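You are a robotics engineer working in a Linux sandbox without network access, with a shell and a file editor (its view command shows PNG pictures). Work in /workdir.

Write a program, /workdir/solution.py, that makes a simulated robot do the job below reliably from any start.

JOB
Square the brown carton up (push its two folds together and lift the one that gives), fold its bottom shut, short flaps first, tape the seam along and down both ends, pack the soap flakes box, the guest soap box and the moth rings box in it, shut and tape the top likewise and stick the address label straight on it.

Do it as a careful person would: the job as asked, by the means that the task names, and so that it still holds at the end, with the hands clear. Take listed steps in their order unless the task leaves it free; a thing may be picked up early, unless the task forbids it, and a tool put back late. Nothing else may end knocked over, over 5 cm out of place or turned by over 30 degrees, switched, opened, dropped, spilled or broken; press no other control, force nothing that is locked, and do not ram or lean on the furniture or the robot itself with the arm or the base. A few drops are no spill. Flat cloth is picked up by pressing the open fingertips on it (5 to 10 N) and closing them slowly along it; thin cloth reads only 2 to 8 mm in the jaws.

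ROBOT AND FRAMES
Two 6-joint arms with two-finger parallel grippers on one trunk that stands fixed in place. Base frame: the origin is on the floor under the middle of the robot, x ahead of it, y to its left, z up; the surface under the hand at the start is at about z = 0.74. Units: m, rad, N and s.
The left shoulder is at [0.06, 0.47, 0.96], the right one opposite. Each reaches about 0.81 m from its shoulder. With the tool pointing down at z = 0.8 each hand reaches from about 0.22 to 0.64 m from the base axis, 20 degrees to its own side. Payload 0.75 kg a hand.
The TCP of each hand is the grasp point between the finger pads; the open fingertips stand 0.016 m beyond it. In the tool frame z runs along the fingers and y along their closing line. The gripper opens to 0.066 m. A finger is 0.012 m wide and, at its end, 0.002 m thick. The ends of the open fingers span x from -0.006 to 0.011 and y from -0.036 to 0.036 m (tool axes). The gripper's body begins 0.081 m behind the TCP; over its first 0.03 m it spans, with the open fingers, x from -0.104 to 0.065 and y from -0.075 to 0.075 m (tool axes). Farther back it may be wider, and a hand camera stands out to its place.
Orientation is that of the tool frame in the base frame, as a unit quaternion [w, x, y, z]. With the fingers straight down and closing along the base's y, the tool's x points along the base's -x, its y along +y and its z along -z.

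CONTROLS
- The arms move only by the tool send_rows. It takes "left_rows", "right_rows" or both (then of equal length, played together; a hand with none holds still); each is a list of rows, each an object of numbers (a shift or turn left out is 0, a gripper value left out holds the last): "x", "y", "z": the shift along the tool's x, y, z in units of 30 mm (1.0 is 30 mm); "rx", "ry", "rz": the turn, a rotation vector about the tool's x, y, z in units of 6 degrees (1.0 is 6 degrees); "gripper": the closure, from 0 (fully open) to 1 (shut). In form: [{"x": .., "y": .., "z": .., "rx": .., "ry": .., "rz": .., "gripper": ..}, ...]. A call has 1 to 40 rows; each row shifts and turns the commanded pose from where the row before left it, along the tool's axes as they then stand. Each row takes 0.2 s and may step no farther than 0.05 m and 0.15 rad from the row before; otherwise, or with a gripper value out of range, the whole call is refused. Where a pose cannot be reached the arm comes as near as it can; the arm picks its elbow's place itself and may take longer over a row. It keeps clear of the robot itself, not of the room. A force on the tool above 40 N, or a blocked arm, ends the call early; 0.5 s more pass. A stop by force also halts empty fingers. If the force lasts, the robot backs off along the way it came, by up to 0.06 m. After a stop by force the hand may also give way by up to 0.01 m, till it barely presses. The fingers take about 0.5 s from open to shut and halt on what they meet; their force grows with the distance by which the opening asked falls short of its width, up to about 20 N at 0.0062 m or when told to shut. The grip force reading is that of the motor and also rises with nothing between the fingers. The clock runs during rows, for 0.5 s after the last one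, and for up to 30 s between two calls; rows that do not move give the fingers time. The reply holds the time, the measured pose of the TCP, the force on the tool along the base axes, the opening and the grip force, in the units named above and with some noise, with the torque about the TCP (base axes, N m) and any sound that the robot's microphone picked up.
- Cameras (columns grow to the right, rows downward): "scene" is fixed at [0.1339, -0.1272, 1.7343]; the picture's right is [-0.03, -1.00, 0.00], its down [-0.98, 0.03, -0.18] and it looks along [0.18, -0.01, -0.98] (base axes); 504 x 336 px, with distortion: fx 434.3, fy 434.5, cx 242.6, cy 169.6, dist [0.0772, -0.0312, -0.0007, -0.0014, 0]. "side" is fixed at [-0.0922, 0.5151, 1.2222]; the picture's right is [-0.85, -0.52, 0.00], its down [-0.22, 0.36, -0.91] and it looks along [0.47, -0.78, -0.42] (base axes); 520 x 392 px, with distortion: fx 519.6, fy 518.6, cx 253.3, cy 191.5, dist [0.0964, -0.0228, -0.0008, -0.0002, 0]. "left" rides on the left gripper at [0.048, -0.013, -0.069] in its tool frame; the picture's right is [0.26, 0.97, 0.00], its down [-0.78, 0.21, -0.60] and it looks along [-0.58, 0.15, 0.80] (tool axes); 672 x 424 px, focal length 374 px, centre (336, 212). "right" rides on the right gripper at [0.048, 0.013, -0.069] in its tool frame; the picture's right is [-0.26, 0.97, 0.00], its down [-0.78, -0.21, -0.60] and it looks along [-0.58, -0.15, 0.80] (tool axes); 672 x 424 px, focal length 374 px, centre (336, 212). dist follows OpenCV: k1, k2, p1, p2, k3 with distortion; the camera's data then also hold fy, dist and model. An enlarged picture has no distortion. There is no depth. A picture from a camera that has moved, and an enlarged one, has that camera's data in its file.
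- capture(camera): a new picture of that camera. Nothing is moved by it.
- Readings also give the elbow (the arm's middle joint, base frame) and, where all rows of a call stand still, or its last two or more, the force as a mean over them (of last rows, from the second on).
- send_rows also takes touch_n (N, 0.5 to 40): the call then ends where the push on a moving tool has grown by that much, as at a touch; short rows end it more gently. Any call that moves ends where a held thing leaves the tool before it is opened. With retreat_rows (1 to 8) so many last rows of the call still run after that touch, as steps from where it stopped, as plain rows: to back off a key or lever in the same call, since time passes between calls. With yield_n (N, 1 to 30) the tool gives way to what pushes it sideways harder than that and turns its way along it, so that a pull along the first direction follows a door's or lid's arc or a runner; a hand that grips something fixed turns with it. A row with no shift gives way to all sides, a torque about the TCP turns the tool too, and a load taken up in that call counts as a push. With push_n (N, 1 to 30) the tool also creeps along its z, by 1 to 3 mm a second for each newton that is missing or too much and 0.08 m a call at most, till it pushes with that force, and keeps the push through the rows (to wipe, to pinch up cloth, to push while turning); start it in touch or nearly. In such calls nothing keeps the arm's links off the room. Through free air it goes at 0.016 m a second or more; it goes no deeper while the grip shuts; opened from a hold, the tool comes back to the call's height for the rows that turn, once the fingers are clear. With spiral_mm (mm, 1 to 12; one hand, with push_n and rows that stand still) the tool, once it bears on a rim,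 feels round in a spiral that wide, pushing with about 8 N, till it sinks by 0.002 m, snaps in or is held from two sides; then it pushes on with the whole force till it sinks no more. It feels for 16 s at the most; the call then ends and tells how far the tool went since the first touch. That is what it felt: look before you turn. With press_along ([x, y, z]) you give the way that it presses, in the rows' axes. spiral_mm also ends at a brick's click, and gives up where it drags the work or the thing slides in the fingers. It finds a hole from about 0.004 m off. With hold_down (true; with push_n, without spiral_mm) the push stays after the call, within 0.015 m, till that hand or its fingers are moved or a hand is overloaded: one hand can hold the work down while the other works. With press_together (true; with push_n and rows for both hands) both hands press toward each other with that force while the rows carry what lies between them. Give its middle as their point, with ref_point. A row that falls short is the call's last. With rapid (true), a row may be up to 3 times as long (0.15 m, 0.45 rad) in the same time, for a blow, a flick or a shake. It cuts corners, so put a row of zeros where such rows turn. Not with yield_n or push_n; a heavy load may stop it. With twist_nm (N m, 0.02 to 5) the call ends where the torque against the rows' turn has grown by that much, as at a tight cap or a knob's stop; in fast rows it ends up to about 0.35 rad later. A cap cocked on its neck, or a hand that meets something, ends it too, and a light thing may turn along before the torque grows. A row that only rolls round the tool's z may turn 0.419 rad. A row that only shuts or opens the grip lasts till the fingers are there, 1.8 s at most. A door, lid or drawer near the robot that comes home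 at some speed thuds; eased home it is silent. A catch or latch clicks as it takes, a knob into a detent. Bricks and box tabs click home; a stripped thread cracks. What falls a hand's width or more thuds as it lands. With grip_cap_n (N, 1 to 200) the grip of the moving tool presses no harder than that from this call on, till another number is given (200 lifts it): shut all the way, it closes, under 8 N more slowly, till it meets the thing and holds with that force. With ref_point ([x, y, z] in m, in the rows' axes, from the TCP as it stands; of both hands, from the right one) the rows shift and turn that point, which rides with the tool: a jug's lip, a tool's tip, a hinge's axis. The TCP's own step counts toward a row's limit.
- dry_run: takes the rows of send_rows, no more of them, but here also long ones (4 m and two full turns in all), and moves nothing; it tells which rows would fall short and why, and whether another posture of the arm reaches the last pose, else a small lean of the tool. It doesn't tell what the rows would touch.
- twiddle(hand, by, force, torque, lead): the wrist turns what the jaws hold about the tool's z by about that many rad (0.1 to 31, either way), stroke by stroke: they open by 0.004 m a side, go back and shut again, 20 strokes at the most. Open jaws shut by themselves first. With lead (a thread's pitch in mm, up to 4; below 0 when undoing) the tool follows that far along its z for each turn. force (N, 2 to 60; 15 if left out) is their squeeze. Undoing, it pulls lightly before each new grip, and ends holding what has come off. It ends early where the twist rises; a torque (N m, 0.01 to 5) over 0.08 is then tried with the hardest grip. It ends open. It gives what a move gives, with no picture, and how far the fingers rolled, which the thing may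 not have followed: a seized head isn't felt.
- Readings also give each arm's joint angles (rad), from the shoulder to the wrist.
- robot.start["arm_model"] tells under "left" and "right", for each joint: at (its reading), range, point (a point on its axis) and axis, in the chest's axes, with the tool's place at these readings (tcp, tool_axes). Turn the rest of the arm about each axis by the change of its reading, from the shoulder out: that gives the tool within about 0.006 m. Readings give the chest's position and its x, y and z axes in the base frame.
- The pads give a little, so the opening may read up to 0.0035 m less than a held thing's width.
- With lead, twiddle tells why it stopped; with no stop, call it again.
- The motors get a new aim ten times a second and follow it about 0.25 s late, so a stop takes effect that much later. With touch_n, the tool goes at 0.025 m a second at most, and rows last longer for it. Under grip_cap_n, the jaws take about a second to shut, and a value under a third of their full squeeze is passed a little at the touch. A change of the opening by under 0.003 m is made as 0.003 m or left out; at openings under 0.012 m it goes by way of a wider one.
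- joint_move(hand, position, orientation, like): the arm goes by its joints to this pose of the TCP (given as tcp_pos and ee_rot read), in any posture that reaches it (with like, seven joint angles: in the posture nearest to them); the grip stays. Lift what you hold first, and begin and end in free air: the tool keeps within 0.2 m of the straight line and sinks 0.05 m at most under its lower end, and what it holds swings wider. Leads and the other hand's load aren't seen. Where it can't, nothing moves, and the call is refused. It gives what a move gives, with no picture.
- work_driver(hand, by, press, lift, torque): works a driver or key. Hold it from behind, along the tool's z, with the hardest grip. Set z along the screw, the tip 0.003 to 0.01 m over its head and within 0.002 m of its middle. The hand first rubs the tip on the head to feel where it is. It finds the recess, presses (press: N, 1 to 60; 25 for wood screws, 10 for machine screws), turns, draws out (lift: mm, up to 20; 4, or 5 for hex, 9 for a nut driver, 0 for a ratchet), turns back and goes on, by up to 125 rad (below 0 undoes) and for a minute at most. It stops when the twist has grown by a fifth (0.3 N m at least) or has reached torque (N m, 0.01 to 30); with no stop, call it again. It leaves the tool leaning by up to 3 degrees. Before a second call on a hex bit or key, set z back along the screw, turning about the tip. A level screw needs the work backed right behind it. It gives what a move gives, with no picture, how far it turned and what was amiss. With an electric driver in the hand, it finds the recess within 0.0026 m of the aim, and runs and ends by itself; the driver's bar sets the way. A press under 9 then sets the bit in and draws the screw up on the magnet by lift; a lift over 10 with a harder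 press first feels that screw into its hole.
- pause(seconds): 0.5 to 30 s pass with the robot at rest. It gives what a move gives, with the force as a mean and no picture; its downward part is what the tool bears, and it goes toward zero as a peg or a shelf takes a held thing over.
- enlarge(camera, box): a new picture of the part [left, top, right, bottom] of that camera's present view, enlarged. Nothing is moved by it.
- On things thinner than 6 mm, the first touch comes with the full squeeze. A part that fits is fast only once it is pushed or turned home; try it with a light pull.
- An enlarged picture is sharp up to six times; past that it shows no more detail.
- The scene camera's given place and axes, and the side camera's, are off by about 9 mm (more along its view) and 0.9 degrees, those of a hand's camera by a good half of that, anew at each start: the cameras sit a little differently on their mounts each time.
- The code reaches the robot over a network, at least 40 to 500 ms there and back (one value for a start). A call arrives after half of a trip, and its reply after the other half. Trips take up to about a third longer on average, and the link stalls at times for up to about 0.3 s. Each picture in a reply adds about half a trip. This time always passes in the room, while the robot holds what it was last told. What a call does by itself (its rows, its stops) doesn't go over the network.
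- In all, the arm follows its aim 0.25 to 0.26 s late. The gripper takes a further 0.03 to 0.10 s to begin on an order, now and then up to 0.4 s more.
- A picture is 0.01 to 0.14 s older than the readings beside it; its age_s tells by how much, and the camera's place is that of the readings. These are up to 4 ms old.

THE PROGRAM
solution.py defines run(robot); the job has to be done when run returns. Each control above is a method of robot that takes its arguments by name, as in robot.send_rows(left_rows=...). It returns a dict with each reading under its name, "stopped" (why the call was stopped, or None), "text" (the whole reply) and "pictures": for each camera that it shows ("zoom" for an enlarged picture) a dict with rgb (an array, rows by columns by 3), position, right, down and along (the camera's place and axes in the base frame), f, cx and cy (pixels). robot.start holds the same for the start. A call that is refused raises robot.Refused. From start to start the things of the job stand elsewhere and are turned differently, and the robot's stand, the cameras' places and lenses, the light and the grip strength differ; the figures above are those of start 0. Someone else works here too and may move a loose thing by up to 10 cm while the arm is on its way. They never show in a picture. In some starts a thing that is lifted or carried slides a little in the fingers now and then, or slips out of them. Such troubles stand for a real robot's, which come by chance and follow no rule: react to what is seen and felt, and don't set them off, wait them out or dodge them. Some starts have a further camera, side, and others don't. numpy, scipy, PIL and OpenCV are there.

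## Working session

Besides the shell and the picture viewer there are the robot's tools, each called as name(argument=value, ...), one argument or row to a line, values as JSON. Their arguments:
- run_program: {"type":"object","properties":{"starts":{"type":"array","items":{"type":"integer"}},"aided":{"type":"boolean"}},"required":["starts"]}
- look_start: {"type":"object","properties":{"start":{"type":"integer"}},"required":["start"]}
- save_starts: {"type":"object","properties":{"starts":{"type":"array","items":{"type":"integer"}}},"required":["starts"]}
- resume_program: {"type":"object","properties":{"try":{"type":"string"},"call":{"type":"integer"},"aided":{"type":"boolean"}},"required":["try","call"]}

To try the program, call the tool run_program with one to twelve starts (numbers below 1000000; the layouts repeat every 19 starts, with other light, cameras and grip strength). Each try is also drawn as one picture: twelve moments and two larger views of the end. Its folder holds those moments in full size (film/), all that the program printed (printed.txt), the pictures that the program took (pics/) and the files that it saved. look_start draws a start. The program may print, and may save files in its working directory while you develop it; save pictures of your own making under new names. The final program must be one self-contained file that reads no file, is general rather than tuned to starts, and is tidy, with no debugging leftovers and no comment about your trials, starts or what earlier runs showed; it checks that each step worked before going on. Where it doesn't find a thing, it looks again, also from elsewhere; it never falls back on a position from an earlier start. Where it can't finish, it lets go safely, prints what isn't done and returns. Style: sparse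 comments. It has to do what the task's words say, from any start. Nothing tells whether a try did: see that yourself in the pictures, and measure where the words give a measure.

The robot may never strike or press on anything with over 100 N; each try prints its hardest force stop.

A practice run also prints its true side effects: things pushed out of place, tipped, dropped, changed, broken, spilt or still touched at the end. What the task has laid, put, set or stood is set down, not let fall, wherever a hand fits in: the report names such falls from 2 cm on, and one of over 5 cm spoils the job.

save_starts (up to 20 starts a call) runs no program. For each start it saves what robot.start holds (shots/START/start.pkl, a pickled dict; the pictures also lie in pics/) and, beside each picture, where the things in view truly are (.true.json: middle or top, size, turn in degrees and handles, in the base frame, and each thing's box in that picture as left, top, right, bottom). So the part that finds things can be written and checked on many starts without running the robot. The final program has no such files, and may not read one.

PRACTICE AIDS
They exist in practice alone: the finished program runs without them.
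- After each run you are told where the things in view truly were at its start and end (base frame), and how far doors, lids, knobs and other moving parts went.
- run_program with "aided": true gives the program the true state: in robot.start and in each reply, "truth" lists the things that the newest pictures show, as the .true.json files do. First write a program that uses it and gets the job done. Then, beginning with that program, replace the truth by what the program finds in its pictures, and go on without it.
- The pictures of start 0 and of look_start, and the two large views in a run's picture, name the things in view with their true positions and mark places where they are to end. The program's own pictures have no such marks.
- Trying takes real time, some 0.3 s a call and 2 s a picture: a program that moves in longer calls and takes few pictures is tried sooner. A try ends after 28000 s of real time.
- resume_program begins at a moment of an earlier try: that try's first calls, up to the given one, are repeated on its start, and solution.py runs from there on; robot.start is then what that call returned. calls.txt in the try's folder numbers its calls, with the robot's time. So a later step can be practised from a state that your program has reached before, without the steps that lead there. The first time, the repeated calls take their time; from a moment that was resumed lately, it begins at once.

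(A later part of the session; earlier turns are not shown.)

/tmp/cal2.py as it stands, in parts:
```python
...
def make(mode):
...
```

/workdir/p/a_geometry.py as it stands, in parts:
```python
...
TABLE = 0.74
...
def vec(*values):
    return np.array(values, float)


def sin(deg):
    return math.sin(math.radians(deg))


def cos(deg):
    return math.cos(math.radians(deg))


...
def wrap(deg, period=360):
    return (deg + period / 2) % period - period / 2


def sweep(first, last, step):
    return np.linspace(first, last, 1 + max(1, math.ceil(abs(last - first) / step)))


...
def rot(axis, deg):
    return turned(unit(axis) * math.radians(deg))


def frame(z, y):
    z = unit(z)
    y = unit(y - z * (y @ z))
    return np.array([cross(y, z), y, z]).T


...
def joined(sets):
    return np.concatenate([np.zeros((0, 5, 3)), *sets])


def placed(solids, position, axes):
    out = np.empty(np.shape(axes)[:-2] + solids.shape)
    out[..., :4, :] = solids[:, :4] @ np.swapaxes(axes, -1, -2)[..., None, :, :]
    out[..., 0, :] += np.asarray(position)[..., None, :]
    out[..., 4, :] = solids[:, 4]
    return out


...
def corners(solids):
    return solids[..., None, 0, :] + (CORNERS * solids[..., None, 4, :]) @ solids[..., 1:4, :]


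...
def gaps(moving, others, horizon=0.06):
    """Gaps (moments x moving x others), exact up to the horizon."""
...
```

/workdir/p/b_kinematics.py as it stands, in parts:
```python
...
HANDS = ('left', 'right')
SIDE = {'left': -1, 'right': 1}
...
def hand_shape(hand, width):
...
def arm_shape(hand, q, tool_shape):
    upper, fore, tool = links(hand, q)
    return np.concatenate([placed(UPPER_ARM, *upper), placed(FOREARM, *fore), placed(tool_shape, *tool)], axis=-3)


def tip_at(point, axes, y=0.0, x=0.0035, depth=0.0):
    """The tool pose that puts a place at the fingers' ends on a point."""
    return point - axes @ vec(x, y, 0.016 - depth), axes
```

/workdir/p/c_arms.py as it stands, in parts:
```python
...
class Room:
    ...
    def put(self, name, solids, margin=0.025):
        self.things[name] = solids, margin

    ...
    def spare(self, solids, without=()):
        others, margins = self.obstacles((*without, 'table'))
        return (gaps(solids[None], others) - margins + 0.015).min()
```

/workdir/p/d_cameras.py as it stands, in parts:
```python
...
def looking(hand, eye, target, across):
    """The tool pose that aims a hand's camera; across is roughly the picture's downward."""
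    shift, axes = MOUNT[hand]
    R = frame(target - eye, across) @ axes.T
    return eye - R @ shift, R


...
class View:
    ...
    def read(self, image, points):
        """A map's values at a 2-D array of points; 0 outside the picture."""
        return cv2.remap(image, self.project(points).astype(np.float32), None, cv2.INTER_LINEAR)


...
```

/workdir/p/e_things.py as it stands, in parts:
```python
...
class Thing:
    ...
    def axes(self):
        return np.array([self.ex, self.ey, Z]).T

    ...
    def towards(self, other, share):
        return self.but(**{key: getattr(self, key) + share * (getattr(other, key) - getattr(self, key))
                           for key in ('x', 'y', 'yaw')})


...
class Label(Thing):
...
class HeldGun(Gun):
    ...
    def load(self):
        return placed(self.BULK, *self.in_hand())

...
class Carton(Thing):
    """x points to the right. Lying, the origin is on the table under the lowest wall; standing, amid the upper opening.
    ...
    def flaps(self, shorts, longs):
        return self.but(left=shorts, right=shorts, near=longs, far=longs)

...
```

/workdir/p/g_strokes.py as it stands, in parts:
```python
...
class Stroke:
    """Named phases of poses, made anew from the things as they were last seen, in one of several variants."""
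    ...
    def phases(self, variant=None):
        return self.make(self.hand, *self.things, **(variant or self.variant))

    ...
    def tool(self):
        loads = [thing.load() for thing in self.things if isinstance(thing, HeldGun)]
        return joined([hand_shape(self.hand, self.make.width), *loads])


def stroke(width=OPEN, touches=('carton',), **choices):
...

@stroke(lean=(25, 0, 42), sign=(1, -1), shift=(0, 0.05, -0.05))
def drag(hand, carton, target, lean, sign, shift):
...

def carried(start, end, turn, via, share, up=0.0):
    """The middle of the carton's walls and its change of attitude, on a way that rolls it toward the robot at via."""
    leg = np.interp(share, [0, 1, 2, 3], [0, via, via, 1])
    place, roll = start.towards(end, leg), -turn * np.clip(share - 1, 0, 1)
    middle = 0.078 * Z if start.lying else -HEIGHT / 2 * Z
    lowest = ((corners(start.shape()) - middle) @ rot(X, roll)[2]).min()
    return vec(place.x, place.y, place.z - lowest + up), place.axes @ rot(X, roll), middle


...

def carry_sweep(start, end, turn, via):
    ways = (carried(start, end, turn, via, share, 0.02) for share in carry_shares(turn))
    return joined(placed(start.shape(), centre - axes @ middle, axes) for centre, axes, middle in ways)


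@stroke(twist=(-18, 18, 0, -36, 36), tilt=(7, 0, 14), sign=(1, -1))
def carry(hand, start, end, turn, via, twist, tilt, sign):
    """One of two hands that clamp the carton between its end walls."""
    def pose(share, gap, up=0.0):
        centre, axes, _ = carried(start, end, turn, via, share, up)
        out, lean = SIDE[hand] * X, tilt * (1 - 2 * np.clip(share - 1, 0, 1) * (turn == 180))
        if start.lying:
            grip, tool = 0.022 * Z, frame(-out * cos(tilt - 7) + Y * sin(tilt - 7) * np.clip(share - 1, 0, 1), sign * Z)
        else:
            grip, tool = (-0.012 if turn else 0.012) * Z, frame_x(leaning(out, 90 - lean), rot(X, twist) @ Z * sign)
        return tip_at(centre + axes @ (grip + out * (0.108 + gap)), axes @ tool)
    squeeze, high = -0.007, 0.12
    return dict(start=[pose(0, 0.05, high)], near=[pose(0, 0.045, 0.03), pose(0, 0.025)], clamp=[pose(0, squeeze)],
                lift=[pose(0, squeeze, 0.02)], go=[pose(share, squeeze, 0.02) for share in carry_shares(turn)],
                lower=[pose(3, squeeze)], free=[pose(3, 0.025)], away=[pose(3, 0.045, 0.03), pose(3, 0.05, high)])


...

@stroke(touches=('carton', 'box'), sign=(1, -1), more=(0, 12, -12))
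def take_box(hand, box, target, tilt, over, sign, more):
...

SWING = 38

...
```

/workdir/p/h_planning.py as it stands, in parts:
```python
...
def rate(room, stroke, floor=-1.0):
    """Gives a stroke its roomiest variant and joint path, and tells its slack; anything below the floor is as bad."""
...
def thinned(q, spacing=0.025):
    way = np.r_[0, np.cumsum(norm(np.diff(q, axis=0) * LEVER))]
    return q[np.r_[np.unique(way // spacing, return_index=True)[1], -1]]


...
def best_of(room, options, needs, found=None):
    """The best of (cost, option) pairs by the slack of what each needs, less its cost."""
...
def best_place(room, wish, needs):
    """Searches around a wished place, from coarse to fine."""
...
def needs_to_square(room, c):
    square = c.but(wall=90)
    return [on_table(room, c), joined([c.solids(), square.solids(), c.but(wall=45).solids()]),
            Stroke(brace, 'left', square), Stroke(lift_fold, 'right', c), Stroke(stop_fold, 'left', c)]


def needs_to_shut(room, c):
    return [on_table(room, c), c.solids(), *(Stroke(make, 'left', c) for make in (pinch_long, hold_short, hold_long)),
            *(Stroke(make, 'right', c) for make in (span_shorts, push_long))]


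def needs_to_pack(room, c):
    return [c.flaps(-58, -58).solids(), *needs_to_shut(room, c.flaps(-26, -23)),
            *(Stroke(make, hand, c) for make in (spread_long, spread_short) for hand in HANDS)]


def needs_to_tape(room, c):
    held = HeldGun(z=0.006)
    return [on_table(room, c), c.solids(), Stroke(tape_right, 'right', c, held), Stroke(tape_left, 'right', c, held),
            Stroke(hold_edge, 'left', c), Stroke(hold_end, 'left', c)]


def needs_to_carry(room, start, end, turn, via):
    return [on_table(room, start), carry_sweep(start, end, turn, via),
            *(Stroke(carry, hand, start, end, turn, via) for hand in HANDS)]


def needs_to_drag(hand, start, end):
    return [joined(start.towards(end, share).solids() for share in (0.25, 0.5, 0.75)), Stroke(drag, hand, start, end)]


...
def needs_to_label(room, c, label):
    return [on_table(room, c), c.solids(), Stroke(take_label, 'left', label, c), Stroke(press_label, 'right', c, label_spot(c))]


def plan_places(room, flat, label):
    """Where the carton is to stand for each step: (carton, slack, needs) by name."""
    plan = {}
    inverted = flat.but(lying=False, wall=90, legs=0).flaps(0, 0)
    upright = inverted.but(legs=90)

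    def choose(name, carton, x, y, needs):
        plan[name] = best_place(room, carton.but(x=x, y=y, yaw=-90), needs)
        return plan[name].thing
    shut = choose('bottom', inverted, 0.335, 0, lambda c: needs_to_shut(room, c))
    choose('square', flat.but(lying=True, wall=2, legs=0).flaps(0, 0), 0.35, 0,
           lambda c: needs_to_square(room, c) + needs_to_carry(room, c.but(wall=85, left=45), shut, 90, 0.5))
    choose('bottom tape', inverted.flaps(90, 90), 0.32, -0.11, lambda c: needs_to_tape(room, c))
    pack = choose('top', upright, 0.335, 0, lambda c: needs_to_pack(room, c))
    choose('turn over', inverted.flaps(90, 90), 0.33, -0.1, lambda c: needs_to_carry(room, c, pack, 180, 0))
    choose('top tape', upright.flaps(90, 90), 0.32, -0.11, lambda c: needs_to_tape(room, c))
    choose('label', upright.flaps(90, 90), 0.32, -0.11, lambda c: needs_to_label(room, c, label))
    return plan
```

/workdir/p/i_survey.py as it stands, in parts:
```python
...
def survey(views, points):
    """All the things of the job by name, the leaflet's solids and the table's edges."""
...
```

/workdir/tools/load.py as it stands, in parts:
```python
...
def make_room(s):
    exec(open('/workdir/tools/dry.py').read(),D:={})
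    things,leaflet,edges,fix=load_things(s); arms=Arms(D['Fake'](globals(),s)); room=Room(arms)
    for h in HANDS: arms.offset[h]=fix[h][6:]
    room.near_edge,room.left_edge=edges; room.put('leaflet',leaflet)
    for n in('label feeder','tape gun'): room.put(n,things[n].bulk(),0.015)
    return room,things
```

```bash
cd /workdir; python - <<'EOF'
import pickle
t=pickle.load(open('runs/072_start6/survey.pkl','rb'))[3]
for k,v in t.items(): print(k,{a:b for a,b in v.items() if a not in('name','box')})
EOF
sed -n 1,400p src/lib.py | grep -n -A14 '^def st' | head -40
```

```text
brown carton {'centre': [0.375, -0.055, 0.742], 'size': [0.21, 0.096, 0.004], 'yaw': -94.0, 'tilt': 0, 'foot_top_z': [0.74, 0.743]}
soap flakes box {'centre': [0.381, 0.119, 0.77], 'size': [0.05, 0.085, 0.06], 'yaw': -148.0, 'tilt': 0, 'foot_top_z': [0.74, 0.8]}
brown carton inside {'top': [0.333, -0.052, 0.818], 'size': [0.198, 0.138], 'yaw': -94.0}
guest soap box {'centre': [0.365, 0.24, 0.76], 'size': [0.045, 0.075, 0.04], 'yaw': 172.0, 'tilt': 0, 'foot_top_z': [0.74, 0.78]}
moth rings box {'centre': [0.243, 0.165, 0.771], 'size': [0.048, 0.048, 0.062], 'yaw': -102.0, 'tilt': 0, 'foot_top_z': [0.74, 0.802]}
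address label {'centre': [0.513, 0.165, 0.815], 'size': [0.076, 0.114, 0.0], 'yaw': -86.0, 'tilt': 0, 'foot_top_z': [0.814, 0.816]}
brown carton left wall {'centre': [0.377, -0.025, 0.748], 'moves': 'turns', 'axis': [-1.0, 0.07, 0.0], 'pivot': [0.372, -0.1, 0.749], 'now': 2.0, 'shut_open': [90.0, 0.0]}
brown carton left bottom flap {'centre': [0.295, -0.02, 0.748], 'handles': [[0.264, -0.042, 0.749]], 'moves': 'turns', 'axis': [-0.07, -1.0, 0.03], 'pivot': [0.333, -0.022, 0.748], 'now': 0.0, 'shut_open': [90.0, 0.0]}
brown carton front bottom flap {'centre': [0.289, -0.05, 0.742], 'handles': [[0.262, -0.014, 0.742]], 'moves': 'turns', 'axis': [0.07, 1.0, 0.0], 'pivot': [0.327, -0.052, 0.742], 'now': 0.0, 'shut_open': [90.0, 0.0]}
brown carton back wall {'centre': [0.366, -0.205, 0.751], 'moves': 'turns', 'axis': [-1.0, 0.07, 0.0], 'pivot': [0.359, -0.31, 0.749], 'now': 178.0, 'shut_open': [90.0, 0.0]}
brown carton left top flap {'centre': [0.46, -0.031, 0.748], 'handles': [[0.489, -0.033, 0.748]], 'moves': 'turns', 'axis': [0.07, 1.0, -0.03], 'pivot': [0.422, -0.028, 0.748], 'now': 0.0, 'shut_open': [90.0, 0.0]}
brown carton back bottom flap {'centre': [0.279, -0.199, 0.751], 'handles': [[0.247, -0.231, 0.751]], 'moves': 'turns', 'axis': [-0.07, -1.0, 0.0], 'pivot': [0.317, -0.202, 0.751], 'now': 0.0, 'shut_open': [90.0, 0.0]}
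brown carton front top flap {'centre': [0.462, -0.061, 0.742], 'handles': [[0.491, -0.063, 0.742]], 'moves': 'turns', 'axis': [-0.07, -1.0, 0.0], 'pivot': [0.423, -0.058, 0.742], 'now': 0.0, 'shut_open': [90.0, 0.0]}
brown carton right wall {'centre': [0.364, -0.235, 0.744], 'moves': 'turns', 'axis': [-1.0, 0.07, 0.0], 'pivot': [0.368, -0.16, 0.743], 'now': 2.0, 'shut_open': [90.0, 0.0]}
brown carton back top flap {'centre': [0.452, -0.211, 0.751], 'handles': [[0.481, -0.213, 0.751]], 'moves': 'turns', 'axis': [0.07, 1.0, 0.0], 'pivot': [0.414, -0.208, 0.751], 'now': 0.0, 'shut_open': [90.0, 0.0]}
brown carton right bottom flap {'centre': [0.281, -0.229, 0.744], 'handles': [[0.253, -0.204, 0.744]], 'moves': 'turns', 'axis': [0.07, 1.0, -0.03], 'pivot': [0.319, -0.232, 0.744], 'now': -0.0, 'shut_open': [90.0, 0.0]}
red tape gun {'centre': [0.376, -0.464, 0.769], 'size': [0.307, 0.125, 0.058], 'yaw': 2.0, 'tilt': 0, 'foot_top_z': [0.74, 0.798], 'handles': [[0.284, -0.485, 0.769]]}
brown carton right top flap {'centre': [0.446, -0.24, 0.744], 'handles': [[0.475, -0.242, 0.744]], 'moves': 'turns', 'axis': [-0.07, -1.0, 0.03], 'pivot': [0.408, -0.238, 0.744], 'now': -0.0, 'shut_open': [90.0, 0.0]}
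carton leaflet {'centre': [0.684, -0.146, 0.873], 'size': [0.42, 0.193, 0.265], 'yaw': -88.0, 'tilt': 0, 'foot_top_z': [0.74, 1.005]}
label feeder {'centre': [0.538, 0.167, 0.777], 'size': [0.12, 0.118, 0.075], 'yaw': -86.0, 'tilt': 0, 'foot_top_z': [0.74, 0.815]}
200:def st(b,tag='',cams=('scene',),at=None,r=0.2):
201-    T={}
202-    for c in cams:
203-        if at is not None and c in('scene','side'): b.zat(c,A(at),r)
204-        else: b.cap(c)
205-    for t in b.note(b.r.pause(seconds=0.5))['truth']: T[t['name']]=t
206-    c=T.get('brown carton') or {}
207-    T={n:t for n,t in T.items() if n not in('brown carton left wall','brown carton back wall') or 'brown carton right wall' not in T}
208-    i=T.get('brown carton inside') or {}
209-    print(tag,'| C',c.get('centre'),c.get('yaw'),c.get('tilt'),'| in',i.get('top'),i.get('yaw'),'|',' '.join(f"{''.join(w[0] for w in n.split()[2:4]).upper()}={t['now']:.1f}" for n,t in sorted(T.items()) if 'now' in t))
210-    return T
211-def cframe(b):
212-    t=b.truth['brown carton inside']; Q=rot(Z,t['yaw']); O=A(t['top'])+Q@[0,0.042,0]; O[2]=0.74
213-    return O,Q
```

```bash
cd /workdir; cat > tools/sub.py <<'EOF'
def sub(f,a,b):
    f='/workdir/p/'+f if '/' not in f else f
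    s=open(f).read(); assert s.count(a)==1,(f,s.count(a),a); open(f,'w').write(s.replace(a,b))
def between(f,a,z,b):
    """replaces from a up to (not including) z; z=None: to the end"""
    f='/workdir/p/'+f if '/' not in f else f
    s=open(f).read(); assert s.count(a)==1,(f,s.count(a),a); i=s.index(a); j=len(s) if z is None else s.index(z,i+1); open(f,'w').write(s[:i]+b+s[j:])
EOF
python - <<'EOF'
exec(open('/workdir/tools/sub.py').read())
G='g_strokes.py'
between(G,'def carried(','    middle = 0.078','''def carried(start, via, end, turn, share, up=0.0):
    """The middle of the carton's walls and its attitude on its way to via, rolled toward the robot there, and on to the end."""
    place, roll = start.towards(via, min(share, 1)).towards(end, max(share - 2, 0)), -turn * np.clip(share - 1, 0, 1)
''')
sub(G,'def carry_sweep(start, end, turn, via):\n    ways = (carried(start, end, turn, via, share, 0.02)','def carry_sweep(start, via, end, turn):\n    ways = (carried(start, via, end, turn, share, 0.02)')
sub(G,'def carry(hand, start, end, turn, via, twist','def carry(hand, start, via, end, turn, twist')
sub(G,'carried(start, end, turn, via, share, up)','carried(start, via, end, turn, share, up)')
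sub(G,'''@stroke(lean=(25, 0, 42), sign''','''@stroke(touches=(), side=(0, -25, 25), steep=(48, 60), flip=(1, -1))
def watch(hand, thing, side, steep, flip):
    """Aims the hand's camera at a thing from its own side."""
    target = thing.solids()[:, 0].mean(0)
    line = rot(Z, side) @ vec(0, -SIDE[hand] * cos(steep), sin(steep))
    return dict(start=[looking(hand, target + 0.38 * line, target, flip * Z)])


@stroke(lean=(25, 0, 42), sign''')
between(G,"@stroke(touches=('carton', 'box')","SWING = 38",'''def handling(box, target, tilt, over, sign):
    """Grips a box from above and sets it down elsewhere; the target's turn says how the hand stands there."""
    def pose(b, up=0.0):
        return tip_at(b.at(z=b.size[2] - 0.016 + up), b.axes @ rot(X, tilt) @ frame(-Z, -X))
    box = box.but(yaw=target.yaw + sign * 90 + wrap(box.yaw - target.yaw - sign * 90, 180))
    return dict(start=[pose(box, 0.085)], near=[pose(box, 0.036)], around=[pose(box)], lift=[pose(box, over)],
                go=[pose(box.towards(target, share), over) for share in sweep(0, 1, 0.25)],
                above=[pose(target, 0.012)], down=[pose(target)], out=[pose(target, 0.03)], away=[pose(target, max(over, 0.085))])


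@stroke(touches=('box',), tilt=(0, 15, -15), sign=(1, -1))
def park_box(hand, box, target, tilt, sign):
    return handling(box, target, tilt, 0.1, sign)


PACKING = {'guest soap box': (0.021, 0.027, -22), 'soap flakes box': (-0.04, 0, -10), 'moth rings box': (0.035, -0.043, 8)}


def packed(box, c):
    x, y, _ = c.at(*PACKING[box.name][:2])
    return box.but(x=x, y=y, yaw=c.yaw, height=0.008)


@stroke(touches=('carton', *BOXES), sign=(1, -1))
def pack_box(hand, box, c, sign):
    return handling(box, packed(box, c), PACKING[box.name][2], 0.19, sign)


''')
H='h_planning.py'
between(H,'def needs_to_carry','def needs_to_drag','''def clamping(start, via, end, turn):
    return [Stroke(carry, hand, start, via, end, turn) for hand in HANDS]


def needs_to_carry(start, via, end, turn):
    return [carry_sweep(start, via, end, turn), *clamping(start, via, end, turn)]


''')
between(H,'def plan_places',None,'''def plan_places(room, flat, label):
    """A choice of where the carton is to be for each step."""
    plan = {}
    inverted = flat.but(lying=False, wall=90, legs=0).flaps(0, 0)
    upright = inverted.but(legs=90)

    def choose(name, carton, x, y, needs):
        plan[name] = best_place(room, carton.but(x=x, y=y, yaw=-90), needs)
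        return plan[name].thing
    shut = choose('bottom', inverted, 0.335, 0, lambda c: needs_to_shut(room, c))
    lying = choose('square', flat.but(lying=True, wall=2, legs=0).flaps(0, 0), 0.35, -0.03,
                   lambda c: needs_to_square(room, c) + clamping(c.but(wall=85), shut, shut, 90)).but(wall=85, left=45)
    choose('stand', lying, *lying.towards(shut, 0.5).at()[:2], lambda via: needs_to_carry(lying, via, shut, 90))
    pack = choose('top', upright, 0.335, 0, lambda c: needs_to_pack(room, c))
    taped = choose('bottom tape', inverted.flaps(90, 90), 0.33, -0.11, lambda c: needs_to_tape(room, c))
    choose('turn over', taped, 0.34, -0.1, lambda via: needs_to_carry(taped, via, pack, 180))
    taped = choose('top tape', upright.flaps(90, 90), 0.33, -0.11, lambda c: needs_to_tape(room, c))
    choose('label', taped, taped.x, taped.y, lambda c: needs_to_label(room, c, label))
    return plan


def swept(needs):
    """What the needs pass through near the table."""
    solids = joined(need if isinstance(need, np.ndarray) else arm_shape(need.hand, thinned(need.path), need.tool()).reshape(-1, 5, 3)
                    for need in needs if not isinstance(need, float))
    return solids[corners(solids)[..., 2].min(1) < TABLE + 0.11]


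def parking(room, box, carton, busy):
    """A choice of a spot where a box is out of the way of what is busy, and from where it can be packed."""
    def options():
        for x, y, yaw in itertools.product(sweep(room.near_edge + 0.04, 0.62, 0.025), sweep(0.1, room.left_edge - 0.04, 0.025),
                                           (-90, 0, -180, -45, -135, 90)):
            yield 0.01 * math.hypot(x - 0.35, y - 0.3), box.but(x=x, y=y, yaw=yaw)

    def needs(spot):
        solids = spot.solids()
        x, y, _ = corners(solids)[0].T
        return [min(x.min() - room.near_edge, room.left_edge - y.max()) - 0.005, gaps(solids[None], busy).min() - 0.015,
                room.spare(solids, (box.name,)) - 0.015, Stroke(park_box, 'left', box, spot), Stroke(pack_box, 'left', spot, carton)]
    return best_of(room, options(), needs)


''')
EOF
cat > /tmp/t1.py <<'EOF'
exec(open('/workdir/tools/load.py').read())
def low(room,needs): return [ (n.make.__name__+n.hand[0] if isinstance(n,Stroke) else i, round(1000*v)) for i,n in enumerate(needs) if (v:=(n.slack if isinstance(n,Stroke) else room.spare(n,('carton',)) if isinstance(n,np.ndarray) else n))<0.008]
for s in map(int,sys.argv[1:]):
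    room,T=make_room(s); t=time.time()
    f=T['label feeder']
    plan=plan_places(room,T['carton'],Label(x=f.x,y=f.y,z=f.z,yaw=f.yaw))
    print('start',s,round(time.time()-t),'s',*(f'{k} {c.x:.2f},{c.y:.2f},{c.yaw:.0f}:{sl*1000:.0f}{low(room,needs) or ""} |' for k,(c,sl,needs,_) in plan.items()))
    t=time.time(); busy=joined(swept(v.needs) for k,v in plan.items() if k not in('label','top tape'))
    for n in(*BOXES,'carton'): room.put(n,T[n].solids(),0.015)
    out=[]
    for n in BOXES:
        c,sl,needs,_=parking(room,T[n],plan['top'].thing,busy); out.append(f'{n[:5]} {c.x:.2f},{c.y:.2f},{c.yaw:.0f}:{sl*1000:.0f}{low(room,needs) or ""} |')
        room.put(n,c.solids(),0.015); busy=joined([busy,swept(needs[-1:])])
    print('   park',len(busy),round(time.time()-t),'s edge',room.left_edge.round(2),*out)
EOF
(OMP_NUM_THREADS=1 timeout 550 python /tmp/t1.py 6 0 3 1 2 4 > /tmp/o1 2>&1 &  OMP_NUM_THREADS=1 timeout 550 python /tmp/t1.py 5 8 9 7 10 11 > /tmp/o2 2>&1; wait); cat /tmp/o1 /tmp/o2 | cut -c1-360
```

```text
start 6 23 s bottom 0.34,-0.00,-90:15 | square 0.34,-0.03,-90:13 | stand 0.36,-0.02,-90:14 | top 0.38,-0.07,-90:13 | bottom tape 0.35,-0.15,-90:15 | turn over 0.35,-0.10,-90:6[('carryl', 6)] | top tape 0.35,-0.11,-90:15 | label 0.35,-0.11,-90:12 |
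Traceback (most recent call last):
  File "/tmp/t1.py", line 12, in <module>
    c,sl,needs,_=parking(room,T[n],plan['top'].thing,busy); out.append(f'{n[:5]} {c.x:.2f},{c.y:.2f},{c.yaw:.0f}:{sl*1000:.0f}{low(room,needs) or ""} |')
                 ~~~~~~~^^^^^^^^^^^^^^^^^^^^^^^^^^^^^^^^^^
  File "<string>", line 1596, in parking
  File "<string>", line 1494, in best_of
Trouble: no place within reach
start 5 1 s bottom 0.34,-0.00,-90:13 | square 0.33,-0.03,-90:13 | stand 0.34,-0.02,-90:11 | top 0.34,-0.00,-90:10 | bottom tape 0.35,-0.15,-90:15 | turn over 0.34,-0.10,-90:12 | top tape 0.35,-0.11,-90:15 | label 0.33,-0.11,-90:14 |
Traceback (most recent call last):
  File "/tmp/t1.py", line 12, in <module>
    c,sl,needs,_=parking(room,T[n],plan['top'].thing,busy); out.append(f'{n[:5]} {c.x:.2f},{c.y:.2f},{c.yaw:.0f}:{sl*1000:.0f}{low(room,needs) or ""} |')
                 ~~~~~~~^^^^^^^^^^^^^^^^^^^^^^^^^^^^^^^^^^
  File "<string>", line 1596, in parking
  File "<string>", line 1494, in best_of
Trouble: no place within reach
```

```bash
cd /workdir; sed -i "s/(0.021, 0.027, -22), 'soap flakes box': (-0.04, 0, -10), 'moth rings box': (0.035, -0.043, 8)/(0.021, 0.027, 22), 'soap flakes box': (-0.04, 0, 10), 'moth rings box': (0.035, -0.043, -8)/" p/g_strokes.py
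cat > /tmp/t2.py <<'EOF'
exec(open('/workdir/tools/load.py').read())
room,T=make_room(6)
b=T['soap flakes box']; print(vars(b)); spot=b.but(x=0.35,y=0.4,yaw=-90); c=T['carton'].but(lying=False,wall=90,legs=90,x=0.335,y=0,yaw=-90)
for s in Stroke(park_box,'left',b,spot),Stroke(pack_box,'left',spot,c):
    print(rate(room,s),{k:v[-1][0] for k,v in s.phases().items()})
EOF
python /tmp/t2.py 2>&1 | tail
```

```text
{'name': 'soap flakes box', 'size': (0.05, 0.085, 0.06), 'colours': [(-0.37, -0.52, (0.6, 1.7), (-2, 0.3))], 'x': np.float64(0.38039719757501245), 'y': np.float64(0.11740796444219657), 'yaw': np.float64(31.97523673062631), 'z': np.float64(0.738921525847817)}
0.0141 {'start': array([0.38 , 0.118, 0.884]), 'near': array([0.38 , 0.118, 0.835]), 'around': array([0.38 , 0.118, 0.799]), 'lift': array([0.38 , 0.118, 0.899]), 'go': array([0.349, 0.4  , 0.899]), 'above': array([0.349, 0.4  , 0.811]), 'down': array([0.349, 0.4  , 0.799]), 'out': array([0.349, 0.4  , 0.829]), 'away': array([0.349, 0.4  , 0.899])}
0.015 {'start': array([0.351, 0.4  , 0.884]), 'near': array([0.351, 0.4  , 0.835]), 'around': array([0.351, 0.4  , 0.799]), 'lift': array([0.351, 0.4  , 0.989]), 'go': array([0.336, 0.04 , 0.989]), 'above': array([0.336, 0.04 , 0.819]), 'down': array([0.336, 0.04 , 0.807]), 'out': array([0.336, 0.04 , 0.837]), 'away': array([0.336, 0.04 , 0.997])}
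```

```bash
cd /workdir; cat >> /tmp/t2.py <<'EOF'
for n in BOXES:
    b=T[n]; spot=b.but(x=0.35,y=0.4,yaw=-90)
    print(n,[rate(room,s) for s in (Stroke(park_box,'left',b,spot),Stroke(pack_box,'left',spot,c))])
busy=swept([c.solids(),0.1,s]); print(busy.shape)
print(parking(room,b,c,busy)[1])
EOF
python /tmp/t2.py 2>&1 | tail -8 | cut -c1-200; grep -n "def parking" -A16 p/h_planning.py | head -5;  python - <<'EOF'
import glob
s=''.join(open(f).read() for f in sorted(glob.glob('/workdir/p/[a-j]_*.py'))).split('\n'); print(s[1595],s[1493],sep='\n')
EOF
```

```text
(66, 5, 3)
Traceback (most recent call last):
  File "/tmp/t2.py", line 10, in <module>
    print(parking(room,b,c,busy)[1])
          ~~~~~~~^^^^^^^^^^^^^^^
  File "<string>", line 1596, in parking
  File "<string>", line 1494, in best_of
Trouble: no place within reach
147:def parking(room, box, carton, busy):
148-    """A choice of a spot where a box is out of the way of what is busy, and from where it can be packed."""
149-    def options():
150-        for x, y, yaw in itertools.product(sweep(room.near_edge + 0.04, 0.62, 0.025), sweep(0.1, room.left_edge - 0.04, 0.025),
151-                                           (-90, 0, -180, -45, -135, 90)):
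    return best_of(room, options(), needs)
        raise Trouble('no place within reach')
```

```bash
cd /workdir; python /tmp/t2.py 2>&1 | grep "box \[" | cut -c1-200; sed -n 1,27p p/h_planning.py | grep -n "best" 
```

```text
soap flakes box [np.float64(0.0141), np.float64(0.015)]
guest soap box [np.float64(0.015), np.float64(-0.00027727114922505153)]
moth rings box [np.float64(0.007576340942712907), -1.0]
9:    hand, tool, best = stroke.hand, stroke.tool(), floor
13:        if best >= cap:
18:            if min(cap, 0.15 * (joint_room(q - room.arms.offset[hand]) - 0.03)) > best:
20:                if slack > best:
21:                    best, stroke.variant, stroke.path = slack, variant, q
22:    stroke.slack = best
23:    return best
```

```bash
cd /workdir; cat > /tmp/t2.py <<'EOF'
exec(open('/workdir/tools/load.py').read())
c=Carton(lying=False,wall=90,legs=90,x=0.335,y=0,yaw=-90).flaps(-26,-23); C=c.solids()[[0,1,3,4,6,7,9,10]]
B=[Box(name=n,size=s) for n,(s,_) in BOXES.items()]
def ev(v,detail=False):
    out=[]; done=[]
    for b,(x,y,t,d) in zip(B,v.reshape(3,4)):
        p=c.at(x,y); b=b.but(x=p[0],y=p[1],yaw=-90,height=0.008); obs=joined([C,*done])
        P,R=tip_at(b.at(z=b.size[2]-d),b.axes@rot(X,t*1000)@frame(-Z,-X))
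        ups=np.arange(0,0.1,0.012)[:,None]*Z
        h=placed(hand_shape('left',b.size[0]+0.008),P+ups,np.broadcast_to(R,(len(ups),3,3)))
        out+=[gaps(h,obs).min(),gaps(b.solids()[None],obs).min()]; done.append(b.solids())
    return np.array(out) if detail else min(out)+0.05*np.minimum(out,0.016).mean()
rng=np.random.default_rng(0)
for v in ([0.04,0,.010,.016,-0.035,0.027,.022,.016,-0.035,-0.043,-.008,.016],[0.04,0,.010,.016,-0.035,-0.03,-.005,.016,-0.035,0.043,.025,.016]):
    v=np.array(v); best=ev(v)
    for i in range(2500):
        w=v+rng.normal(0,0.003,12)*(rng.random(12)<0.3); w[3::4]=0.016; w[2::4]=np.clip(w[2::4],-0.03,0.03); e=ev(w)
        if e>best: v,best=w,e
    print((v*1000).round().reshape(3,4)[:,:3].tolist(),(ev(v,True)*1000).round(1))
EOF
OMP_NUM_THREADS=1 python /tmp/t2.py 2>&1 | tail -8 | cut -c1-200
```

```text
[[47.0, -17.0, 2.0], [-34.0, 21.0, 16.0], [-35.0, -45.0, -9.0]] [ 4.2 15.3  4.1 16.4 10.1  4.4]
[[38.0, -13.0, 4.0], [-37.0, -25.0, -1.0], [-37.0, 44.0, 16.0]] [12.2 19.8  5.  12.9  8.3  6.9]
```

```bash
cd /workdir; python - <<'EOF'
s=open('/tmp/t2.py').read(); s=s[:s.index('rng=')]
s+='''
for v in ([0.032,0.01,.016,.016,-0.034,-0.0285,0,.015,-0.036,0.042,.02,.016],[0.032,0.015,.02,.016,-0.03,-0.0285,-.004,.015,-0.036,0.042,.018,.016],[0.036,0.02,.02,.016,-0.03,0.0285,.02,.015,-0.036,-0.042,-.008,.016],[0.036,0.02,.02,.016,-0.028,0.0285,.017,.015,-0.036,-0.042,-.005,.016],[0.036,0.02,.02,.016,-0.028,-0.0285,-.002,.015,-0.036,0.042,.022,.016]):
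    v=np.array(v); print((v*1000).round().reshape(3,4)[:,:3].tolist(),(ev(v,True)*1000).round(1))
'''
open('/tmp/t3.py','w').write(s)
EOF
python /tmp/t3.py
```

```text
[[32.0, 10.0, 16.0], [-34.0, -28.0, 0.0], [-36.0, 42.0, 20.0]] [14.9 22.5 -3.7  9.   2.8  9. ]
[[32.0, 15.0, 20.0], [-30.0, -28.0, -4.0], [-36.0, 42.0, 18.0]] [13.4 17.5 -7.7  9.   2.8  9. ]
[[36.0, 20.0, 20.0], [-30.0, 28.0, 20.0], [-36.0, -42.0, -8.0]] [ 9.8 12.5 -3.7  9.   6.8  9. ]
[[36.0, 20.0, 20.0], [-28.0, 28.0, 17.0], [-36.0, -42.0, -5.0]] [ 9.8 12.5 -5.7  9.   5.3  9. ]
[[36.0, 20.0, 20.0], [-28.0, -28.0, -2.0], [-36.0, 42.0, 22.0]] [ 9.8 12.5 -5.7  9.   5.8  9. ]
```

```bash
cd /workdir; cat > /tmp/t2.py <<'EOF'
exec(open('/workdir/tools/load.py').read())
c=Carton(lying=False,wall=90,legs=90,x=0.335,y=0,yaw=-90).flaps(-26,-23); W=c.solids()[[0,3,6,9]]; F=c.solids()[[1,4,7,10]]
B=[Box(name=n,size=s) for n,(s,_) in BOXES.items()]
def ev(v,detail=False):
    out=[]; done=[]
    for b,(x,y,t,g) in zip(B,v.reshape(3,4)):
        p=c.at(x,y); b=b.but(x=p[0],y=p[1],yaw=-90,height=0.008); obs=joined([W,*done])
        P,R=tip_at(b.at(0,g,b.size[2]-0.016),b.axes@rot(X,t*1000)@frame(-Z,-X))
        ups=np.arange(0,0.1,0.012)[:,None]*Z
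        h=placed(hand_shape('left',b.size[0]+0.008),P+ups,np.broadcast_to(R,(len(ups),3,3)))
        out+=[gaps(h,obs).min(),gaps(h,F).min()+0.002,gaps(b.solids()[None],obs).min()]; done.append(b.solids())
    return np.array(out) if detail else min(out)+0.1*np.minimum(out,0.014).mean()
rng=np.random.default_rng(int(sys.argv[1]))
for v in ([0.04,0,.014,0,-0.035,0.027,.02,0,-0.035,-0.042,-.008,0],[0.04,0.01,.014,0,-0.035,-0.028,0,0.008,-0.035,0.042,.02,0]):
    v=np.array(v); best=ev(v)
    for i in range(5000):
        w=v+rng.normal(0,0.002,12)*(rng.random(12)<0.3); w[3::4]=np.clip(w[3::4],[-.008,-.01,-.005],[.008,.01,.005]); w[2::4]=np.clip(w[2::4],[0.014,-.03,-.03],0.03); e=ev(w)
        if e>best: v,best=w,e
    print((v*1000).round().reshape(3,4).tolist(),(ev(v,True)*1000).round(1))
EOF
(OMP_NUM_THREADS=1 python /tmp/t2.py 0 & OMP_NUM_THREADS=1 python /tmp/t2.py 1; wait) 2>&1 | tail -8 | cut -c1-200
```

```text
[[45.0, -9.0, 14.0, 8.0], [-36.0, 23.0, 13.0, -10.0], [-37.0, -45.0, -8.0, 5.0]] [ 5.5  5.5 23.7  5.3  5.3 15.  11.3 13.5  6. ]
[[39.0, 12.0, 14.0, -2.0], [-38.0, -28.0, 0.0, 4.0], [-35.0, 42.0, 17.0, -5.0]] [ 8.3 11.5 20.3  7.   7.1  9.9  7.8 14.1  8.5]
[[46.0, 0.0, 14.0, 1.0], [-36.0, 24.0, 13.0, -10.0], [-39.0, -44.0, -7.0, 5.0]] [ 5.4  5.5 32.3  5.3  5.3 13.6 12.1 12.6  6.5]
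[[39.0, 18.0, 14.0, -2.0], [-37.0, -26.0, 0.0, 3.0], [-35.0, 43.0, 18.0, -0.0]] [ 7.8 11.1 14.   7.   7.3 11.9  7.4 14.1  7.6]
```

```bash
cd /workdir; python - <<'EOF'
exec(open('/workdir/tools/sub.py').read())
G='g_strokes.py'
between(G,"def handling(","SWING = 38",'''def handling(box, entry, target, tilt, offset, over, sign):
    """Grips a box from above and sets it down elsewhere; the target's turn says how the hand stands there."""
    def pose(b, up=0.0):
        return tip_at(b.at(0, offset, b.size[2] - 0.016 + up), b.axes @ rot(X, tilt) @ frame(-Z, -X))
    box = box.but(yaw=target.yaw + sign * 90 + wrap(box.yaw - target.yaw - sign * 90, 180))
    return dict(start=[pose(box, 0.085)], near=[pose(box, 0.036)], around=[pose(box)], lift=[pose(box, over)],
                go=[pose(box.towards(entry, share), over) for share in sweep(0, 1, 0.25)], over=[pose(target, 0.62 * over)],
                above=[pose(target, 0.012)], down=[pose(target)], out=[pose(target, 0.03)],
                away=[pose(target, 0.62 * over), pose(entry, over)])


@stroke(touches=('box',), tilt=(0, 15, -15), sign=(1, -1))
def park_box(hand, box, target, tilt, sign):
    return handling(box, target, target, tilt, 0, 0.1, sign)


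# Where a box goes in the carton, how the hand tilts, and how far off the middle it grips.
PACKING = {'soap flakes box': (0.039, 0.014, 14, 0), 'guest soap box': (-0.037, -0.027, 0, 0.004),
           'moth rings box': (-0.035, 0.042, 18, -0.002)}


def packed(box, c, along=None):
    x, y, _ = c.at(along or PACKING[box.name][0], PACKING[box.name][1])
    return box.but(x=x, y=y, yaw=c.yaw, height=0.008)


@stroke(touches=('carton', *BOXES), sign=(1, -1))
def pack_box(hand, box, c, sign):
    return handling(box, packed(box, c, -0.045), packed(box, c), *PACKING[box.name][2:], 0.185, sign)


''')
H='h_planning.py'
sub(H,'''    return [c.flaps(-58, -58).solids(), *needs_to_shut(room, c.flaps(-26, -23)),
''','''    boxes = [Box(name=name, size=size, x=0.35, y=0.3, yaw=-90) for name, (size, _) in BOXES.items()]
    return [c.flaps(-58, -58).solids(), *(Stroke(pack_box, 'left', box, c) for box in boxes), *needs_to_shut(room, c.flaps(-26, -23)),
''')
EOF
(OMP_NUM_THREADS=1 timeout 570 python /tmp/t1.py 6 0 3 1 2 4 > /tmp/o1 2>&1 &  OMP_NUM_THREADS=1 timeout 570 python /tmp/t1.py 5 8 9 7 10 11 > /tmp/o2 2>&1; wait); cat /tmp/o1 /tmp/o2 | cut -c1-330
```

```text
start 6 8 s bottom 0.34,-0.00,-90:15 | square 0.34,-0.03,-90:13 | stand 0.36,-0.02,-90:14 | top 0.34,-0.00,-90:8 | bottom tape 0.35,-0.15,-90:15 | turn over 0.34,-0.10,-90:10 | top tape 0.35,-0.11,-90:15 | label 0.35,-0.11,-90:12 |
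   park 2957 20 s edge 0.56 soap  0.45,0.34,0:13 | guest 0.26,0.39,-90:15 | moth  0.36,0.44,0:8 |
start 0 10 s bottom 0.31,-0.00,-90:15 | square 0.33,-0.09,-90:10 | stand 0.34,-0.10,-90:11 | top 0.32,-0.00,-90:10 | bottom tape 0.35,-0.15,-90:15 | turn over 0.35,-0.12,-84:11 | top tape 0.35,-0.11,-90:15 | label 0.35,-0.11,-90:15 |
   park 2962 15 s edge 0.46 soap  0.45,0.29,0:13 | guest 0.43,0.42,-90:12 | moth  0.45,0.20,0:7[('park_boxl', 7)] |
start 3 35 s bottom 0.34,-0.00,-90:15 | square 0.33,-0.03,-90:12 | stand 0.36,-0.02,-90:15 | top 0.34,-0.00,-90:9 | bottom tape 0.35,-0.15,-90:15 | turn over 0.34,-0.10,-90:-4[('carryr', -4)] | top tape 0.35,-0.11,-90:15 | label 0.35,-0.11,-90:15 |
   park 2985 32 s edge 0.61 soap  0.45,0.39,0:15 | guest 0.25,0.39,-90:12 | moth  0.40,0.30,-90:-9[(1, -9), (2, -2), ('park_boxl', -9), ('pack_boxl', 4)] |
start 1 1 s bottom 0.36,-0.04,-90:15 | square 0.35,-0.03,-90:13 | stand 0.35,-0.03,-90:15 | top 0.34,-0.00,-90:12 | bottom tape 0.35,-0.15,-90:15 | turn over 0.36,-0.10,-90:15 | top tape 0.35,-0.11,-90:15 | label 0.35,-0.11,-90:15 |
   park 2970 1 s edge 0.51 soap  0.45,0.35,0:15 | guest 0.28,0.42,0:12 | moth  0.47,0.25,-90:14 |
start 2 0 s bottom 0.34,-0.00,-90:15 | square 0.35,-0.03,-90:14 | stand 0.34,-0.02,-90:15 | top 0.34,-0.00,-90:12 | bottom tape 0.35,-0.15,-90:15 | turn over 0.34,-0.10,-90:12 | top tape 0.35,-0.11,-90:15 | label 0.35,-0.11,-90:15 |
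   park 2954 19 s edge 0.56 soap  0.45,0.35,0:13 | guest 0.26,0.40,-90:15 | moth  0.36,0.45,0:7[('park_boxl', 7)] |
start 4 1 s bottom 0.34,-0.00,-90:15 | square 0.35,-0.03,-90:14 | stand 0.34,-0.02,-90:15 | top 0.34,-0.00,-90:11 | bottom tape 0.35,-0.15,-90:15 | turn over 0.34,-0.10,-90:12 | top tape 0.35,-0.11,-90:15 | label 0.35,-0.11,-90:15 |
   park 2972 2 s edge 0.51 soap  0.45,0.32,0:13 | guest 0.26,0.40,-90:13 | moth  0.41,0.42,-45:14 |
start 5 1 s bottom 0.34,-0.00,-90:13 | square 0.33,-0.03,-90:13 | stand 0.34,-0.02,-90:11 | top 0.34,-0.00,-90:10 | bottom tape 0.35,-0.15,-90:15 | turn over 0.34,-0.10,-90:12 | top tape 0.35,-0.11,-90:15 | label 0.33,-0.11,-90:14 |
   park 2849 21 s edge 0.57 soap  0.45,0.34,0:13 | guest 0.30,0.41,-90:13 | moth  0.40,0.43,0:0[('park_boxl', 0)] |
start 8 1 s bottom 0.33,-0.00,-90:15 | square 0.33,-0.10,-90:13 | stand 0.35,-0.12,-90:15 | top 0.34,-0.00,-90:9 | bottom tape 0.35,-0.15,-90:15 | turn over 0.34,-0.10,-90:12 | top tape 0.35,-0.11,-90:15 | label 0.33,-0.11,-90:14 |
   park 2900 18 s edge 0.47 soap  0.42,0.33,0:-3[(1, -2), ('park_boxl', -3)] | guest 0.27,0.40,-45:13 | moth  0.47,0.22,-90:15 |
start 9 3 s bottom 0.34,-0.00,-90:13 | square 0.33,-0.10,-90:12 | stand 0.34,-0.07,-90:10 | top 0.34,-0.00,-90:8 | bottom tape 0.35,-0.15,-90:15 | turn over 0.34,-0.10,-90:12 | top tape 0.35,-0.11,-90:15 | label 0.33,-0.04,-90:10 |
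   park 2882 25 s edge 0.52 soap  0.45,0.33,-90:12 | guest 0.26,0.33,-90:15 | moth  0.36,0.40,-180:-2[(1, 5), ('park_boxl', -2)] |
start 7 1 s bottom 0.34,-0.00,-90:15 | square 0.35,-0.05,-90:14 | stand 0.34,-0.02,-90:15 | top 0.34,-0.00,-90:8[('hold_longl', 8)] | bottom tape 0.35,-0.15,-90:15 | turn over 0.34,-0.10,-90:12 | top tape 0.35,-0.11,-90:15 | label 0.35,-0.11,-90:15 |
   park 2936 1 s edge 0.41 soap  0.45,0.32,0:13 | guest 0.26,0.37,-90:12 | moth  0.48,0.22,-90:14 |
start 10 1 s bottom 0.34,-0.00,-90:15 | square 0.35,-0.03,-90:14 | stand 0.34,-0.02,-90:15 | top 0.34,-0.00,-90:9 | bottom tape 0.35,-0.15,-90:15 | turn over 0.34,-0.10,-90:12 | top tape 0.35,-0.11,-90:15 | label 0.35,-0.11,-90:15 |
   park 2932 26 s edge 0.57 soap  0.45,0.34,0:13 | guest 0.28,0.36,-180:9 | moth  0.40,0.43,-90:13 |
start 11 1 s bottom 0.36,-0.04,-90:15 | square 0.35,-0.03,-90:12 | stand 0.35,-0.03,-90:15 | top 0.38,-0.00,-102:15 | bottom tape 0.35,-0.15,-90:15 | turn over 0.36,-0.10,-90:14 | top tape 0.35,-0.11,-90:15 | label 0.35,-0.11,-90:15 |
   park 2961 2 s edge 0.61 soap  0.36,0.42,-90:15 | guest 0.50,0.42,-135:15 | moth  0.43,0.50,-45:15 |
```

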